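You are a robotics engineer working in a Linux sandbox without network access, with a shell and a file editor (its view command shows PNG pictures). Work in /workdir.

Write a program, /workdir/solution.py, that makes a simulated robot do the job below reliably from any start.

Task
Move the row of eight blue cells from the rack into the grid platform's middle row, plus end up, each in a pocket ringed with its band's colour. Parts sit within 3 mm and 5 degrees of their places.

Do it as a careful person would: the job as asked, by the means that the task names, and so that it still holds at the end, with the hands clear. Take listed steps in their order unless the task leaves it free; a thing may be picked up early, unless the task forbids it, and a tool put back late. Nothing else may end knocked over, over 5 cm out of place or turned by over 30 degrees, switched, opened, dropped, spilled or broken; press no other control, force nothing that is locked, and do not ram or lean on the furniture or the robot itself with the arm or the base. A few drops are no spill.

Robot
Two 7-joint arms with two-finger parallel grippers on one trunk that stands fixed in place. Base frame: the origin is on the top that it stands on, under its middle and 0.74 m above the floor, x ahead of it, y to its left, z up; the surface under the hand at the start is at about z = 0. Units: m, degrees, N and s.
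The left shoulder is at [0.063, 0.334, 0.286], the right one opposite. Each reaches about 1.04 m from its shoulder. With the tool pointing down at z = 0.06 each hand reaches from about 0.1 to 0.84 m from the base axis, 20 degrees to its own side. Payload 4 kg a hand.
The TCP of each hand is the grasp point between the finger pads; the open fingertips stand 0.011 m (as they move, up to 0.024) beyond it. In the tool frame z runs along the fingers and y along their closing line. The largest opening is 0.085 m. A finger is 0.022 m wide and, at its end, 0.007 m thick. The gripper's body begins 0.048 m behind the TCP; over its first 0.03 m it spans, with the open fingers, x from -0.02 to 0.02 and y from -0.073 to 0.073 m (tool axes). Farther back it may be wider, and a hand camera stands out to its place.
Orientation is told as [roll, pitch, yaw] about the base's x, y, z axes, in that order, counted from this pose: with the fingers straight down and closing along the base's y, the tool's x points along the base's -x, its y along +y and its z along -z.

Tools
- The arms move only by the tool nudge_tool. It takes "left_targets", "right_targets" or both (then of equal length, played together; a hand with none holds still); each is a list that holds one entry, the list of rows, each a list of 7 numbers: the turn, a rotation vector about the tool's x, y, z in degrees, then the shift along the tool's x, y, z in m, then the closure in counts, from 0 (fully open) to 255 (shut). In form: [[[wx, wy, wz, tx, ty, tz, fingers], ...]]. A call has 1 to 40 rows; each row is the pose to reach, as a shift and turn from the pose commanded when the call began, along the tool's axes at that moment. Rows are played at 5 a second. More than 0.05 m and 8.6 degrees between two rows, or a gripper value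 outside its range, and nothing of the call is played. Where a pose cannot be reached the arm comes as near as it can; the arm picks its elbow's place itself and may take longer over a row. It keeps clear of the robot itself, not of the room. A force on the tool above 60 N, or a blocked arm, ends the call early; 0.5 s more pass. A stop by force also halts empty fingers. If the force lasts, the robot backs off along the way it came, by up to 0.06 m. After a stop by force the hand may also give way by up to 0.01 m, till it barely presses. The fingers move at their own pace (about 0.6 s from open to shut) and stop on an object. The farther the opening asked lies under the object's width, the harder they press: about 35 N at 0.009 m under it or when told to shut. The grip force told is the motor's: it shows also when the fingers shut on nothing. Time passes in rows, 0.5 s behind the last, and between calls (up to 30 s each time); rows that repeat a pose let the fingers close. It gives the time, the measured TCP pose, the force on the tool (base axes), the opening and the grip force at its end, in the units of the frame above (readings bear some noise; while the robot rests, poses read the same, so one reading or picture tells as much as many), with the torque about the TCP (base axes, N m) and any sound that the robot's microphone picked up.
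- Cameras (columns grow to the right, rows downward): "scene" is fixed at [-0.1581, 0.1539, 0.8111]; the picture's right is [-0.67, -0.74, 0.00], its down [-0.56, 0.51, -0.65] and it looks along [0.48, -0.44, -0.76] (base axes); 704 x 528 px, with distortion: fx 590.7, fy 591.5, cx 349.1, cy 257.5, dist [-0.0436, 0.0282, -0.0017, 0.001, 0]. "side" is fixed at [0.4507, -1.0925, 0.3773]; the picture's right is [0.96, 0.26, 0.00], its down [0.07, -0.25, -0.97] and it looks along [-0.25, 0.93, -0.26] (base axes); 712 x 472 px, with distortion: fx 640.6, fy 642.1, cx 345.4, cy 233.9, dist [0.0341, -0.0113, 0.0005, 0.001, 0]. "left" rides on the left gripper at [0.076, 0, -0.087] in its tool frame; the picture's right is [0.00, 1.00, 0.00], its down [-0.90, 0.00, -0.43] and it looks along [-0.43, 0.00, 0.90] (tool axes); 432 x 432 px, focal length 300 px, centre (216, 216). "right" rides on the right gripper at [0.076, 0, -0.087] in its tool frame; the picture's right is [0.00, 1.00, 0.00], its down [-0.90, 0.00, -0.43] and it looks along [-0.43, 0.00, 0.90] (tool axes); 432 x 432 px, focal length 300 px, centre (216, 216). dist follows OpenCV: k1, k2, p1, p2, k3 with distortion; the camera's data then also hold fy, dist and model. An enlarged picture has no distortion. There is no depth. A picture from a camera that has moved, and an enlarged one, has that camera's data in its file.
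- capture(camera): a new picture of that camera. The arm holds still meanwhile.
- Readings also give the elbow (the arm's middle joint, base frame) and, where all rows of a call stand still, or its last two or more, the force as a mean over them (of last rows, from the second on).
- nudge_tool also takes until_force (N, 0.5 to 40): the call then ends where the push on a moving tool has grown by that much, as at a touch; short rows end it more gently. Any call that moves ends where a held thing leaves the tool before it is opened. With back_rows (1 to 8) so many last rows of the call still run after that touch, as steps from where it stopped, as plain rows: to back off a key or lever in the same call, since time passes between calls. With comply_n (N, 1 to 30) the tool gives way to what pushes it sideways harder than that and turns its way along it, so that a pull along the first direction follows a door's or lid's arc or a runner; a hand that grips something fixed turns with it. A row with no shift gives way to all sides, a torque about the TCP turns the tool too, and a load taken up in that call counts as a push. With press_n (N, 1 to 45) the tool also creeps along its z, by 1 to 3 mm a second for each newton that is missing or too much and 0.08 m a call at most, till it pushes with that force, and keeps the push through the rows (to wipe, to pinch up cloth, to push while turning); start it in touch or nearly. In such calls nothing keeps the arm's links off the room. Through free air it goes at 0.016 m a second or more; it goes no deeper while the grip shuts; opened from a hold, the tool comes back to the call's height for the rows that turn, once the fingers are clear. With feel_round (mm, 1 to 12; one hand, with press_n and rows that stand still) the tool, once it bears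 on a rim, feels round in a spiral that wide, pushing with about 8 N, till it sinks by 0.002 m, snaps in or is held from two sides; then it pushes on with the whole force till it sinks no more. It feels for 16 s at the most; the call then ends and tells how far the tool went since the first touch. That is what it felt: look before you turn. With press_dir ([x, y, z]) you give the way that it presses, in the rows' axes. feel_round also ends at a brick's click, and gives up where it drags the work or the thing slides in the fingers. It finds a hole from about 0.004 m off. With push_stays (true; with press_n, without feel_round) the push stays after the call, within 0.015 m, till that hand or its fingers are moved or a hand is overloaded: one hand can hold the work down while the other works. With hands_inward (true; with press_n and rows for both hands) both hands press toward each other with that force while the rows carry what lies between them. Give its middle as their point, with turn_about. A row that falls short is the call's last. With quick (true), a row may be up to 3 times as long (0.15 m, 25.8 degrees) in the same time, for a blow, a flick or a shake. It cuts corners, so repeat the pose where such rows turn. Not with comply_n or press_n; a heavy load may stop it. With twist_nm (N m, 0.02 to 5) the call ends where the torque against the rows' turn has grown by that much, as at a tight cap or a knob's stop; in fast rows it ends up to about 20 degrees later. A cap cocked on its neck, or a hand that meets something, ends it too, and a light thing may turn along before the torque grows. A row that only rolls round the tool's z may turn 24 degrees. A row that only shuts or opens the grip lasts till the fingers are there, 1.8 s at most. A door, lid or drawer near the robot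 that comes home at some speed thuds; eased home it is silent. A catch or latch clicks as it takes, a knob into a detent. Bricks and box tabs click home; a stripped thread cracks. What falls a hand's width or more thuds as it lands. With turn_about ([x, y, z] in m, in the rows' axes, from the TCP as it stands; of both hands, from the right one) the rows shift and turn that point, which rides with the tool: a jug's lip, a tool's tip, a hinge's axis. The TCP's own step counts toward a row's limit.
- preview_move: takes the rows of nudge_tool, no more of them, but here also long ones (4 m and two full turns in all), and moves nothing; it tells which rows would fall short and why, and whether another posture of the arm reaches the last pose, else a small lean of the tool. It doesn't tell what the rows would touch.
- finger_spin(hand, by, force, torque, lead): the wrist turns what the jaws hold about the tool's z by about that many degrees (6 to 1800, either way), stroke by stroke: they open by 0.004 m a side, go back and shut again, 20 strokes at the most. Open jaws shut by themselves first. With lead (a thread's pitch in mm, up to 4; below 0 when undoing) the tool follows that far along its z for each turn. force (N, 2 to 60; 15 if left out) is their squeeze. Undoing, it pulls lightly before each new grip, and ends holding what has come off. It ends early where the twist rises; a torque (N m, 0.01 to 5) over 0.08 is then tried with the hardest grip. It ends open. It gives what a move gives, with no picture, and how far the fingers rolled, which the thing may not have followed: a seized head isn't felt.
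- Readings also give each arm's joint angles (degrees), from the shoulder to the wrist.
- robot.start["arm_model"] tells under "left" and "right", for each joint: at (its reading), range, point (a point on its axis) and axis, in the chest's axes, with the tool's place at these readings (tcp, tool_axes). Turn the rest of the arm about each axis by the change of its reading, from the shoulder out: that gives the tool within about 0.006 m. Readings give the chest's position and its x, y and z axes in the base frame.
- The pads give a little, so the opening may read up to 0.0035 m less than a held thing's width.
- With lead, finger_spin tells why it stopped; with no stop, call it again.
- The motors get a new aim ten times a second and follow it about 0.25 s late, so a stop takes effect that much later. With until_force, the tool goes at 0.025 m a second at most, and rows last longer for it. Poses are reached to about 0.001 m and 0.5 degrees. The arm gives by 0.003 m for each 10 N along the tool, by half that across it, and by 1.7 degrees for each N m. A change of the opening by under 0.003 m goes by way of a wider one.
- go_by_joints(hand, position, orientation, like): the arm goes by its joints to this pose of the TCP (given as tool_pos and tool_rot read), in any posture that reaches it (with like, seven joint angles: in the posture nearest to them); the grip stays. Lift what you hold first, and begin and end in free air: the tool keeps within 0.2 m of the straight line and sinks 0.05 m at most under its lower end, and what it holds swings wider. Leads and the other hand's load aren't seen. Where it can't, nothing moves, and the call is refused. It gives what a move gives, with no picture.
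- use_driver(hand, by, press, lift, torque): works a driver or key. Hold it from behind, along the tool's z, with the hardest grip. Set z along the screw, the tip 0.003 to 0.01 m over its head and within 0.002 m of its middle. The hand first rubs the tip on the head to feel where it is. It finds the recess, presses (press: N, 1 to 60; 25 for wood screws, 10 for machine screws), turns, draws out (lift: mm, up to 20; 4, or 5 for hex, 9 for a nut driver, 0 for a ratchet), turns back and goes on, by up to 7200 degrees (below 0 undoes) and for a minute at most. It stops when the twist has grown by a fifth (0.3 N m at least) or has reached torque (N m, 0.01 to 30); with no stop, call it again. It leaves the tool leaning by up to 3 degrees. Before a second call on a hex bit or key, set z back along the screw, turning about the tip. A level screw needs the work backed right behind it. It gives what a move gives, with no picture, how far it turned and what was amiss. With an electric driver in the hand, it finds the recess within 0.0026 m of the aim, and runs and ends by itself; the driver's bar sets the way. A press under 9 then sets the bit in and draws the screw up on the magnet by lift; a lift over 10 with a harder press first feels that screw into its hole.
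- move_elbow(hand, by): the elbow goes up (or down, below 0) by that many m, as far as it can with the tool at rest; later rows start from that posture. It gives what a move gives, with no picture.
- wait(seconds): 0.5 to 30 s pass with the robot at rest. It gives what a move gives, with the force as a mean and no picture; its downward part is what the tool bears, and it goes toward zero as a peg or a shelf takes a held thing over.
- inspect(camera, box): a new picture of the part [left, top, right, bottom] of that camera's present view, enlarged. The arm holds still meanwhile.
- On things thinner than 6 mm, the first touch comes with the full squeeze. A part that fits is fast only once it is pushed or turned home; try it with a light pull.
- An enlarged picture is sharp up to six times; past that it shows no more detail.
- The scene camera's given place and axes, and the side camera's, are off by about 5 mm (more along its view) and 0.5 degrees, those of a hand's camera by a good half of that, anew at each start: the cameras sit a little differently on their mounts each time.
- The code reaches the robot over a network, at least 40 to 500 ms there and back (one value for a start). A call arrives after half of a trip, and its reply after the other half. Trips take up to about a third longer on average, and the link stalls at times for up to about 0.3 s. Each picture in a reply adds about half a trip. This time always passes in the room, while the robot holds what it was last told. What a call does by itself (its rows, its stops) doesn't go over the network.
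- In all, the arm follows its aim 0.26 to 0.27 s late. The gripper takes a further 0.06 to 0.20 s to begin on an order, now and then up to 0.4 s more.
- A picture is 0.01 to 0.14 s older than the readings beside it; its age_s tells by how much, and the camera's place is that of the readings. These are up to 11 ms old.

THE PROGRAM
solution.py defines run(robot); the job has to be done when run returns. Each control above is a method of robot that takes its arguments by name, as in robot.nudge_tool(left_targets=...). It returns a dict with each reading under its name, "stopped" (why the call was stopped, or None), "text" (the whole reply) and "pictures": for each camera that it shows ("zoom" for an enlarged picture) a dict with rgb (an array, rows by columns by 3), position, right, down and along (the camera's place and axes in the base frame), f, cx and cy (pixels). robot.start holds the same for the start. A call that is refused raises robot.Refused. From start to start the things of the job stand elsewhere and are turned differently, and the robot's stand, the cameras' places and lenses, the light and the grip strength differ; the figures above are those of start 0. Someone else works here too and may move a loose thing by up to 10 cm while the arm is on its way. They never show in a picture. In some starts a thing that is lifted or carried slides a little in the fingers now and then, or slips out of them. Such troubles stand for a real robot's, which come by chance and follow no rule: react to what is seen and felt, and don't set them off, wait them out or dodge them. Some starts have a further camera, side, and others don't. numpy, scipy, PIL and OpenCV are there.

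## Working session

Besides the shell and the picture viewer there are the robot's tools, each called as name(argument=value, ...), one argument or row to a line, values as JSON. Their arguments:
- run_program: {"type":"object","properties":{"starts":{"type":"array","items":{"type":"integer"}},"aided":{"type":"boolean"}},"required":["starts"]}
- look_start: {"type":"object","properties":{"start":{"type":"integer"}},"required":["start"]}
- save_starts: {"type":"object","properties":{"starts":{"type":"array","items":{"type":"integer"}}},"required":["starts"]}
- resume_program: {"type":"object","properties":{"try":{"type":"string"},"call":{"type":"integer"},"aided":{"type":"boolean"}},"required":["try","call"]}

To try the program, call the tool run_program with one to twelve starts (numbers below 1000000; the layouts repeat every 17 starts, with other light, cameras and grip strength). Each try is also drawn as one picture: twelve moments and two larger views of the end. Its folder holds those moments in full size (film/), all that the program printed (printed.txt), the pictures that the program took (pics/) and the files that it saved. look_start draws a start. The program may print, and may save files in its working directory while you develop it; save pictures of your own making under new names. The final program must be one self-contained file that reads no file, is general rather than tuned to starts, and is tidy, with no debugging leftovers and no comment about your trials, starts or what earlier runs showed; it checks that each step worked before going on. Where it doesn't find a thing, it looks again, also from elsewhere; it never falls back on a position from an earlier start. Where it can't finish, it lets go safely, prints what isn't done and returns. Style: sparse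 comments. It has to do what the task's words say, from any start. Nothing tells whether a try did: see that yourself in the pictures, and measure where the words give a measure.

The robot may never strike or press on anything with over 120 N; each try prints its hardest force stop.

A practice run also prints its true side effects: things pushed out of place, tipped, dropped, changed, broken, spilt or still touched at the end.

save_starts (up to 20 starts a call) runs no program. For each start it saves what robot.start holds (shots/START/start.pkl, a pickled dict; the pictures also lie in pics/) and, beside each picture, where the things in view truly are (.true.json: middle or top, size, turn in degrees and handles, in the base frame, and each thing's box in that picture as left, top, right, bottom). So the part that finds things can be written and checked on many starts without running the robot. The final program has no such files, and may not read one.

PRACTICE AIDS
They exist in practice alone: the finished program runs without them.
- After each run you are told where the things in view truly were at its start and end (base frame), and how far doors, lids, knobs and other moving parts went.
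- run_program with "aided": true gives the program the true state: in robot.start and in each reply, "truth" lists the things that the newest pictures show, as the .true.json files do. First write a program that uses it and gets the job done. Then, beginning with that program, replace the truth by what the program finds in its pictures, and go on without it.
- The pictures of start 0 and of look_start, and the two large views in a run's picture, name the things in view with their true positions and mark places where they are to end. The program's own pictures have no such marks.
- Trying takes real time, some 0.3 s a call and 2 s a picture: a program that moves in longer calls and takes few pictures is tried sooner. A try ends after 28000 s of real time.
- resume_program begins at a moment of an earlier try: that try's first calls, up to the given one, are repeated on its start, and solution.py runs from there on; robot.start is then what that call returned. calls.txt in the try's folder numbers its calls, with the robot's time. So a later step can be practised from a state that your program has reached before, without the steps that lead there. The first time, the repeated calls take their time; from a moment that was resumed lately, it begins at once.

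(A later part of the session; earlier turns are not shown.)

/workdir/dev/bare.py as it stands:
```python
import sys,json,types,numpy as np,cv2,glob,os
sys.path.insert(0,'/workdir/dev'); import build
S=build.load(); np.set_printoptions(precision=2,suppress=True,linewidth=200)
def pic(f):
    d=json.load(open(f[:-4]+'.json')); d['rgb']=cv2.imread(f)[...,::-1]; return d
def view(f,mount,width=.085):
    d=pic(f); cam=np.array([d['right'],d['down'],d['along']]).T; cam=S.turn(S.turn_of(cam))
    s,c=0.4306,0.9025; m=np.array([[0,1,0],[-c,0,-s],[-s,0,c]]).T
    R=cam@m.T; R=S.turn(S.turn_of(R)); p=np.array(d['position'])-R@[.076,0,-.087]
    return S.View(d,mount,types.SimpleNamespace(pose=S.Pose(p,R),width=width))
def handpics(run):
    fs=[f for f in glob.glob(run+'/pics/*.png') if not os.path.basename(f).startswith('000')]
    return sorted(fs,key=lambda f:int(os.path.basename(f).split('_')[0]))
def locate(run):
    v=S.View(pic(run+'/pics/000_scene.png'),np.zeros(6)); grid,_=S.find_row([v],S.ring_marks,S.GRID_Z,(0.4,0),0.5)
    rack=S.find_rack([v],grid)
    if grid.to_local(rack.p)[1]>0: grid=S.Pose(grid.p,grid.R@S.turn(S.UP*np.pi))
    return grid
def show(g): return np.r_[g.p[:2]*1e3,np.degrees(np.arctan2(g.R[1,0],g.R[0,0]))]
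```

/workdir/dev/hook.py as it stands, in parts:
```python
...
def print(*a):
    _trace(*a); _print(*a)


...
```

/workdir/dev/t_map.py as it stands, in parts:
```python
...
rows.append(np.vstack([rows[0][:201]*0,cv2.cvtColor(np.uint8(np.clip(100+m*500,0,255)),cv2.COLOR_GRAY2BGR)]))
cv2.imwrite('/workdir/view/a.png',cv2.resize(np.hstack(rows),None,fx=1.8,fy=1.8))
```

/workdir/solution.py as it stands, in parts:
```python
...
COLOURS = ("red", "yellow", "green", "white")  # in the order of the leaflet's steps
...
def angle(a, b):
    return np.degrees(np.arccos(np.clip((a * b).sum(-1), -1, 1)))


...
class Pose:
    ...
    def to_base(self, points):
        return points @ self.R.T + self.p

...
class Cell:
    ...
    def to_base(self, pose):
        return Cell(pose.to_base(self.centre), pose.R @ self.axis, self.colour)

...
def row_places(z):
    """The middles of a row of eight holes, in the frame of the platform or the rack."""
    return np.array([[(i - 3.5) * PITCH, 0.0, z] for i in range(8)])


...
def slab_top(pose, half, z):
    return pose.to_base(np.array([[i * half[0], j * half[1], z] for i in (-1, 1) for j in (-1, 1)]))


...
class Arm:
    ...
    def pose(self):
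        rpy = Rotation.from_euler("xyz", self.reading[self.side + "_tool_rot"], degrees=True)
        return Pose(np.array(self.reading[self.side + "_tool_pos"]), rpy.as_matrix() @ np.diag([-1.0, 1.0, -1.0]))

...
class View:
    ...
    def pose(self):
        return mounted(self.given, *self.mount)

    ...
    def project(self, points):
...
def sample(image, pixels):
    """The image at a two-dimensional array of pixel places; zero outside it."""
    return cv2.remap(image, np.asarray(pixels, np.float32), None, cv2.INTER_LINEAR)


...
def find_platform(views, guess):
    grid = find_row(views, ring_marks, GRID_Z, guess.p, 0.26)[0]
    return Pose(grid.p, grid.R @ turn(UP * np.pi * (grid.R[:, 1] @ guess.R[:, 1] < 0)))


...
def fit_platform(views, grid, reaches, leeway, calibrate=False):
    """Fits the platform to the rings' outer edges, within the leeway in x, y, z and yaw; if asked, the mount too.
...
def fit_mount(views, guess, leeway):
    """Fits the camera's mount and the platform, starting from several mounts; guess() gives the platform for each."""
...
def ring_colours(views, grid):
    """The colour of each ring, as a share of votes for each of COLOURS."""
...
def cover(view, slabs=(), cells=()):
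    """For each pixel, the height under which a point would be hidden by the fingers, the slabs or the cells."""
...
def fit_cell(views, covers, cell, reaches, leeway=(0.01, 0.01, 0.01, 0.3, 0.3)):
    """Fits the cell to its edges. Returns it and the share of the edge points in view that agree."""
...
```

run_program(
  starts=[423,424,425,426,427,428,429,430],
)

```text
start 423: the program ran to its end; ended at 561 s after 306 calls; force stops 0; side effects: none; picture: runs/025_start423/film.png
truly, at the start (base frame, m): green-banded cell middle [0.161, -0.062, 0.047], turned -120.0 degrees; red-banded cell middle [0.361, -0.204, 0.035], turned -54.0 degrees; white-banded cell middle [0.037, -0.075, 0.016], turned -75.0 degrees; yellow-banded cell middle [0.293, -0.058, 0.047], turned -117.0 degrees; white-banded cell middle [0.417, -0.08, 0.044], turned 167.0 degrees; red-banded cell middle [0.46, -0.205, 0.035], turned -137.0 degrees; green-banded cell middle [0.269, -0.207, 0.035], turned -132.0 degrees; yellow-banded cell middle [0.53, -0.189, 0.035], turned 51.0 degrees; leaflet middle [0.427, 0.228, 0.133], turned -1.0 degrees; cell rack middle [0.3, -0.13, 0.02], turned 0.0 degrees
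truly, at the end (base frame, m): green-banded cell middle [0.322, 0.024, 0.047], turned -169.0 degrees; red-banded cell middle [0.19, 0.025, 0.047], turned -106.0 degrees; white-banded cell middle [0.453, 0.025, 0.047], turned 15.0 degrees; yellow-banded cell middle [0.277, 0.025, 0.047], turned -77.0 degrees; white-banded cell middle [0.41, 0.025, 0.047], turned 65.0 degrees; red-banded cell middle [0.146, 0.025, 0.047], turned -146.0 degrees; green-banded cell middle [0.366, 0.024, 0.047], turned -168.0 degrees; yellow-banded cell middle [0.234, 0.025, 0.047], turned 51.0 degrees; cell rack middle [0.3, -0.13, 0.02], turned 0.0 degrees; leaflet middle [0.427, 0.228, 0.133], turned -1.0 degrees
Done: all eight cells are in place.

start 424: the program ran to its end; ended at 452 s after 256 calls; force stops 0; side effects: none; picture: runs/025_start424/film.png
truly, at the start (base frame, m): green-banded cell middle [0.384, 0.271, 0.035], turned 153.0 degrees; red-banded cell middle [0.155, 0.243, 0.035], turned -129.0 degrees; white-banded cell middle [0.473, 0.256, 0.035], turned 98.0 degrees; yellow-banded cell middle [0.2, 0.114, 0.047], turned -117.0 degrees; white-banded cell middle [0.215, 0.251, 0.035], turned -160.0 degrees; red-banded cell middle [0.292, 0.109, 0.047], turned 145.0 degrees; green-banded cell middle [0.537, 0.259, 0.035], turned -33.0 degrees; yellow-banded cell middle [0.318, 0.243, 0.035], turned 24.0 degrees; cell rack middle [0.35, 0.18, 0.02], turned -180.0 degrees; leaflet middle [0.403, -0.232, 0.133], turned 170.0 degrees
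truly, at the end (base frame, m): green-banded cell middle [0.284, 0.025, 0.047], turned 153.0 degrees; red-banded cell middle [0.46, 0.026, 0.047], turned -114.0 degrees; white-banded cell middle [0.24, 0.025, 0.047], turned 58.0 degrees; yellow-banded cell middle [0.416, 0.026, 0.047], turned -60.0 degrees; white-banded cell middle [0.197, 0.025, 0.047], turned -100.0 degrees; red-banded cell middle [0.504, 0.025, 0.047], turned 150.0 degrees; green-banded cell middle [0.328, 0.026, 0.047], turned -44.0 degrees; yellow-banded cell middle [0.372, 0.025, 0.047], turned 122.0 degrees; cell rack middle [0.35, 0.18, 0.02], turned -180.0 degrees; leaflet middle [0.403, -0.232, 0.133], turned 170.0 degrees
Done: all eight cells are in place.

start 425: the program ran to its end; ended at 753 s after 369 calls; force stops 0; side effects: none; picture: runs/025_start425/film.png
truly, at the start (base frame, m): green-banded cell middle [0.031, -0.098, 0.016], turned 70.0 degrees; red-banded cell middle [0.211, -0.288, 0.035], turned 54.0 degrees; white-banded cell middle [0.081, -0.185, 0.035], turned -144.0 degrees; yellow-banded cell middle [0.346, -0.425, 0.035], turned 93.0 degrees; white-banded cell middle [0.16, -0.226, 0.035], turned 92.0 degrees; red-banded cell middle [0.33, -0.206, 0.047], turned -110.0 degrees; green-banded cell middle [0.216, -0.087, 0.047], turned 68.0 degrees; yellow-banded cell middle [0.257, -0.38, 0.016], turned -33.0 degrees; leaflet middle [0.558, 0.053, 0.133], turned -53.0 degrees; cell rack middle [0.262, -0.233, 0.02], turned -45.0 degrees
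truly, at the end (base frame, m): green-banded cell middle [0.417, -0.171, 0.047], turned -110.0 degrees; red-banded cell middle [0.293, -0.046, 0.047], turned 8.0 degrees; white-banded cell middle [0.48, -0.232, 0.047], turned -130.0 degrees; yellow-banded cell middle [0.324, -0.076, 0.047], turned 33.0 degrees; white-banded cell middle [0.449, -0.201, 0.047], turned 6.0 degrees; red-banded cell middle [0.263, -0.015, 0.047], turned -113.0 degrees; green-banded cell middle [0.386, -0.139, 0.047], turned 25.0 degrees; yellow-banded cell middle [0.356, -0.108, 0.047], turned -18.0 degrees; cell rack middle [0.262, -0.233, 0.02], turned -45.0 degrees; leaflet middle [0.558, 0.053, 0.133], turned -53.0 degrees
Done: all eight cells are in place.

start 426: the program ran to its end; ended at 406 s after 236 calls; force stops 0; side effects: none; picture: runs/025_start426/film.png
truly, at the start (base frame, m): green-banded cell middle [0.43, 0.081, 0.044], turned 42.0 degrees; red-banded cell middle [0.265, 0.224, 0.035], turned -38.0 degrees; white-banded cell middle [0.184, 0.217, 0.035], turned -169.0 degrees; yellow-banded cell middle [0.344, 0.184, 0.035], turned 42.0 degrees; white-banded cell middle [0.078, 0.196, 0.035], turned -109.0 degrees; red-banded cell middle [0.538, 0.173, 0.035], turned 59.0 degrees; green-banded cell middle [0.348, 0.08, 0.044], turned 162.0 degrees; yellow-banded cell middle [0.259, 0.063, 0.047], turned -77.0 degrees; leaflet middle [0.415, -0.3, 0.133], turned -163.0 degrees; cell rack middle [0.3, 0.13, 0.02], turned -180.0 degrees
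truly, at the end (base frame, m): green-banded cell middle [0.279, -0.025, 0.047], turned -25.0 degrees; red-banded cell middle [0.41, -0.025, 0.047], turned -53.0 degrees; white-banded cell middle [0.146, -0.026, 0.047], turned -174.0 degrees; yellow-banded cell middle [0.322, -0.024, 0.047], turned -37.0 degrees; white-banded cell middle [0.191, -0.025, 0.047], turned -27.0 degrees; red-banded cell middle [0.454, -0.024, 0.047], turned 59.0 degrees; green-banded cell middle [0.234, -0.024, 0.047], turned 98.0 degrees; yellow-banded cell middle [0.366, -0.025, 0.047], turned -19.0 degrees; cell rack middle [0.3, 0.13, 0.02], turned -180.0 degrees; leaflet middle [0.415, -0.3, 0.133], turned -163.0 degrees
Done: all eight cells are in place.

start 427: the program ran to its end; ended at 393 s after 254 calls; force stops 0; side effects: none; picture: runs/025_start427/film.png
truly, at the start (base frame, m): green-banded cell middle [0.189, -0.229, 0.035], turned -125.0 degrees; red-banded cell middle [0.328, -0.226, 0.035], turned -14.0 degrees; white-banded cell middle [0.391, -0.081, 0.044], turned 80.0 degrees; yellow-banded cell middle [0.308, -0.08, 0.044], turned -95.0 degrees; white-banded cell middle [0.218, -0.06, 0.047], turned 73.0 degrees; red-banded cell middle [0.39, -0.194, 0.035], turned 104.0 degrees; green-banded cell middle [0.259, -0.229, 0.035], turned 123.0 degrees; yellow-banded cell middle [0.503, -0.191, 0.035], turned 13.0 degrees; cell rack middle [0.3, -0.131, 0.02], turned 0.0 degrees; leaflet middle [0.426, 0.23, 0.133], turned -2.0 degrees
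truly, at the end (base frame, m): green-banded cell middle [0.365, 0.024, 0.047], turned -90.0 degrees; red-banded cell middle [0.146, 0.025, 0.047], turned -16.0 degrees; white-banded cell middle [0.453, 0.025, 0.047], turned -29.0 degrees; yellow-banded cell middle [0.278, 0.025, 0.047], turned -175.0 degrees; white-banded cell middle [0.41, 0.024, 0.047], turned 33.0 degrees; red-banded cell middle [0.189, 0.025, 0.047], turned 31.0 degrees; green-banded cell middle [0.321, 0.025, 0.047], turned 123.0 degrees; yellow-banded cell middle [0.233, 0.024, 0.047], turned -44.0 degrees; cell rack middle [0.3, -0.131, 0.02], turned 0.0 degrees; leaflet middle [0.426, 0.23, 0.133], turned -2.0 degrees
Looking again: the cell has slipped out of the fingers
Done: all eight cells are in place.

start 428: the program ran to its end; ended at 561 s after 339 calls; force stops 0; side effects: none; picture: runs/025_start428/film.png
truly, at the start (base frame, m): green-banded cell middle [0.24, 0.212, 0.044], turned 65.0 degrees; red-banded cell middle [0.191, 0.346, 0.035], turned -153.0 degrees; white-banded cell middle [0.442, 0.422, 0.035], turned -1.0 degrees; yellow-banded cell middle [0.339, 0.504, 0.035], turned -73.0 degrees; white-banded cell middle [0.177, 0.116, 0.047], turned 114.0 degrees; red-banded cell middle [0.272, 0.402, 0.035], turned 118.0 degrees; green-banded cell middle [0.314, 0.263, 0.047], turned 36.0 degrees; yellow-banded cell middle [0.149, 0.306, 0.035], turned -41.0 degrees; leaflet middle [0.574, 0.04, 0.133], turned -140.0 degrees; red tape roll middle [0.269, -0.269, 0.007], turned -135.0 degrees; cell rack middle [0.261, 0.304, 0.02], turned -135.0 degrees
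truly, at the end (base frame, m): green-banded cell middle [0.324, 0.148, 0.047], turned -3.0 degrees; red-banded cell middle [0.449, 0.273, 0.047], turned 87.0 degrees; white-banded cell middle [0.293, 0.117, 0.047], turned 22.0 degrees; yellow-banded cell middle [0.418, 0.24, 0.047], turned -85.0 degrees; white-banded cell middle [0.263, 0.086, 0.047], turned 69.0 degrees; red-banded cell middle [0.48, 0.303, 0.047], turned 115.0 degrees; green-banded cell middle [0.356, 0.178, 0.047], turned 91.0 degrees; yellow-banded cell middle [0.387, 0.21, 0.047], turned -161.0 degrees; cell rack middle [0.261, 0.304, 0.02], turned -135.0 degrees; leaflet middle [0.574, 0.04, 0.133], turned -140.0 degrees
Looking again: the cell has slipped out of the fingers
Looking again: the cell has slipped out of the fingers
Looking again: the cell has slipped out of the fingers
Looking again: the cell has slipped out of the fingers
Done: all eight cells are in place.

start 429: the program ran to its end; ended at 495 s after 246 calls; force stops 0; side effects: none; picture: runs/025_start429/film.png
truly, at the start (base frame, m): green-banded cell middle [0.339, 0.43, 0.035], turned 89.0 degrees; red-banded cell middle [0.301, 0.358, 0.035], turned 59.0 degrees; white-banded cell middle [0.422, 0.298, 0.047], turned -97.0 degrees; yellow-banded cell middle [0.409, 0.472, 0.035], turned -37.0 degrees; white-banded cell middle [0.277, 0.179, 0.044], turned 59.0 degrees; red-banded cell middle [0.355, 0.256, 0.045], turned -129.0 degrees; green-banded cell middle [0.159, 0.196, 0.035], turned -23.0 degrees; yellow-banded cell middle [0.213, 0.309, 0.035], turned -117.0 degrees; leaflet middle [0.631, -0.037, 0.133], turned -124.0 degrees; cell rack middle [0.332, 0.304, 0.02], turned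 -135.0 degrees; red tape roll middle [0.339, -0.269, 0.007], turned -135.0 degrees
truly, at the end (base frame, m): green-banded cell middle [0.426, 0.179, 0.047], turned 86.0 degrees; red-banded cell middle [0.55, 0.304, 0.047], turned 54.0 degrees; white-banded cell middle [0.364, 0.117, 0.047], turned -149.0 degrees; yellow-banded cell middle [0.489, 0.24, 0.047], turned 13.0 degrees; white-banded cell middle [0.333, 0.086, 0.047], turned -12.0 degrees; red-banded cell middle [0.52, 0.273, 0.047], turned 169.0 degrees; green-banded cell middle [0.395, 0.148, 0.047], turned -120.0 degrees; yellow-banded cell middle [0.458, 0.209, 0.047], turned 138.0 degrees; cell rack middle [0.332, 0.304, 0.02], turned -135.0 degrees; leaflet middle [0.631, -0.037, 0.133], turned -124.0 degrees; red tape roll middle [0.339, -0.269, 0.007], turned -135.0 degrees; green tape roll middle [0.371, -0.357, 0.007], turned -135.0 degrees
Done: all eight cells are in place.

start 430: the program ran to its end; ended at 405 s after 233 calls; force stops 0; side effects: none; picture: runs/025_start430/film.png
truly, at the start (base frame, m): green-banded cell middle [0.44, 0.354, 0.035], turned -52.0 degrees; red-banded cell middle [0.261, 0.313, 0.035], turned 60.0 degrees; white-banded cell middle [0.397, 0.397, 0.035], turned 28.0 degrees; yellow-banded cell middle [0.293, 0.373, 0.035], turned 51.0 degrees; white-banded cell middle [0.223, 0.276, 0.035], turned 141.0 degrees; red-banded cell middle [0.279, 0.149, 0.047], turned 169.0 degrees; green-banded cell middle [0.062, 0.11, 0.035], turned -88.0 degrees; yellow-banded cell middle [0.151, 0.206, 0.035], turned 45.0 degrees; leaflet middle [0.53, -0.15, 0.133], turned -138.0 degrees; cell rack middle [0.262, 0.233, 0.02],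 turned -135.0 degrees
truly, at the end (base frame, m): green-banded cell middle [0.356, 0.109, 0.047], turned -22.0 degrees; red-banded cell middle [0.449, 0.202, 0.047], turned -29.0 degrees; white-banded cell middle [0.293, 0.046, 0.047], turned 23.0 degrees; yellow-banded cell middle [0.418, 0.17, 0.047], turned -24.0 degrees; white-banded cell middle [0.262, 0.015, 0.047], turned 74.0 degrees; red-banded cell middle [0.48, 0.232, 0.047], turned 167.0 degrees; green-banded cell middle [0.324, 0.078, 0.047], turned -116.0 degrees; yellow-banded cell middle [0.387, 0.139, 0.047], turned -23.0 degrees; cell rack middle [0.262, 0.233, 0.02], turned -135.0 degrees; leaflet middle [0.53, -0.15, 0.133], turned -138.0 degrees
Done: all eight cells are in place.
```

```bash
cd /workdir/dev; cat > t_end.py <<'E'
from bare import *
tiles=[]; worst=np.zeros(3)
for run in sys.argv[1:]:
    fs=handpics(run); side=fs[0].split('_')[-1]; mount=np.zeros(6); g0=locate(run); L=(0.01,0.01,0,0.02)
    vs=[view(f,mount) for f in fs[:6]]; g=S.fit_mount(vs[:4],lambda:S.find_platform(vs[:4],g0),L); g,_=S.fit_platform(vs,g,S.ROUGH,L,True)
    rings=[S.COLOURS[k] for k in S.ring_colours(vs[:4],g).argmax(1)]
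    ve=[view(f,mount) for f in fs[-4:]]; cov=[S.cover(v,[S.slab_top(g,S.BLOCK_HALF,S.GRID_Z)]) for v in ve]; res=[]
    for k,c in enumerate(rings):
        seat=S.Cell(g.to_base(S.row_places(.047)[k]),S.UP,c); f,a=S.fit_cell(ve,cov,seat,(.003,.002,.0015))
        res.append([np.linalg.norm((f.centre-seat.centre)[:2])*1e3,S.angle(f.axis,S.UP),a])
    res=np.array(res); print(run[-3:],''.join(c[0] for c in rings),'off %.1f mm tilt %.1f deg'%tuple(res[:,:2].max(0)),end=' | ')
    x,y=np.meshgrid(np.linspace(-.19,.19,600),np.linspace(.03,-.03,95)); P=g.to_base(np.stack([x,y,np.full_like(x,.079)],-1)); im=np.zeros((95,600,3),np.uint8); best=np.full(x.shape,9.)
    for v in (ve[0],ve[-1]):
        px=v.project(P); d=np.where(S.sample(v.free,px)>.99,np.linalg.norm((P-v.pose.p)[...,:2],axis=-1),9); m=d<best; best=np.minimum(best,d); im[m]=np.clip(S.sample(v.rgb,px),0,255)[m][:,::-1]
    cv2.putText(im,run[-3:],(2,12),0,.45,(255,0,255)); tiles.append(im)
tiles+=[tiles[0]*0]*(-len(tiles)%2); cv2.imwrite('/workdir/view/a.png',np.vstack([np.hstack(tiles[i:i+2]) for i in range(0,len(tiles),2)]))
E
python3 t_end.py ../runs/024_start* ../runs/025_start*; cd ..; echo; md5sum solution.py runs/025_start430/solution.py runs/024_start414/solution.py; cat runs/02[45]_*/printed.txt | sort | uniq -c
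```

```text
414 rryyggww off 1.2 mm tilt 1.5 deg | 415 rryyggww off 1.3 mm tilt 2.2 deg | 416 rryyggww off 1.3 mm tilt 2.1 deg | 417 rryyggww off 1.2 mm tilt 2.2 deg | 418 rryyggww off 1.3 mm tilt 1.8 deg | 419 rryyggww off 1.4 mm tilt 2.2 deg | 420 rryyggww off 1.5 mm tilt 2.0 deg | 421 rryyggww off 1.3 mm tilt 1.8 deg | 422 rryyggww off 1.4 mm tilt 1.5 deg | 423 rryyggww off 1.3 mm tilt 2.7 deg | 424 rryyggww off 1.5 mm tilt 2.0 deg | 425 rryyggww off 1.0 mm tilt 1.9 deg | 426 rryyggww off 1.3 mm tilt 2.5 deg | 427 rryyggww off 1.7 mm tilt 2.0 deg | 428 rryyggww off 1.3 mm tilt 2.5 deg | 429 rryyggww off 1.5 mm tilt 2.4 deg | 430 rryyggww off 1.1 mm tilt 2.1 deg | 
5a753a8db87b4855efa7724b3b993cde  solution.py
5a753a8db87b4855efa7724b3b993cde  runs/025_start430/solution.py
5a753a8db87b4855efa7724b3b993cde  runs/024_start414/solution.py
     17 Done: all eight cells are in place.
      7 Looking again: the cell has slipped out of the fingers
```

View /workdir/view/a.png

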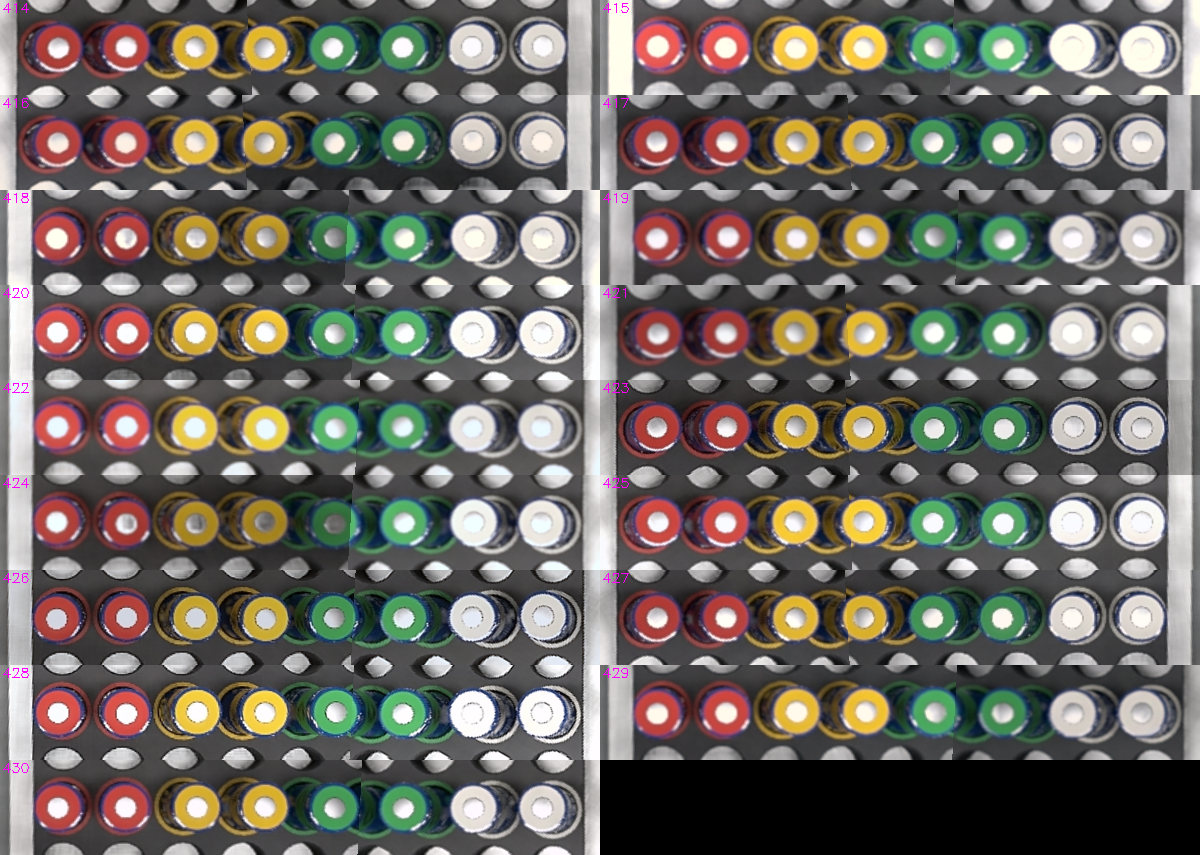

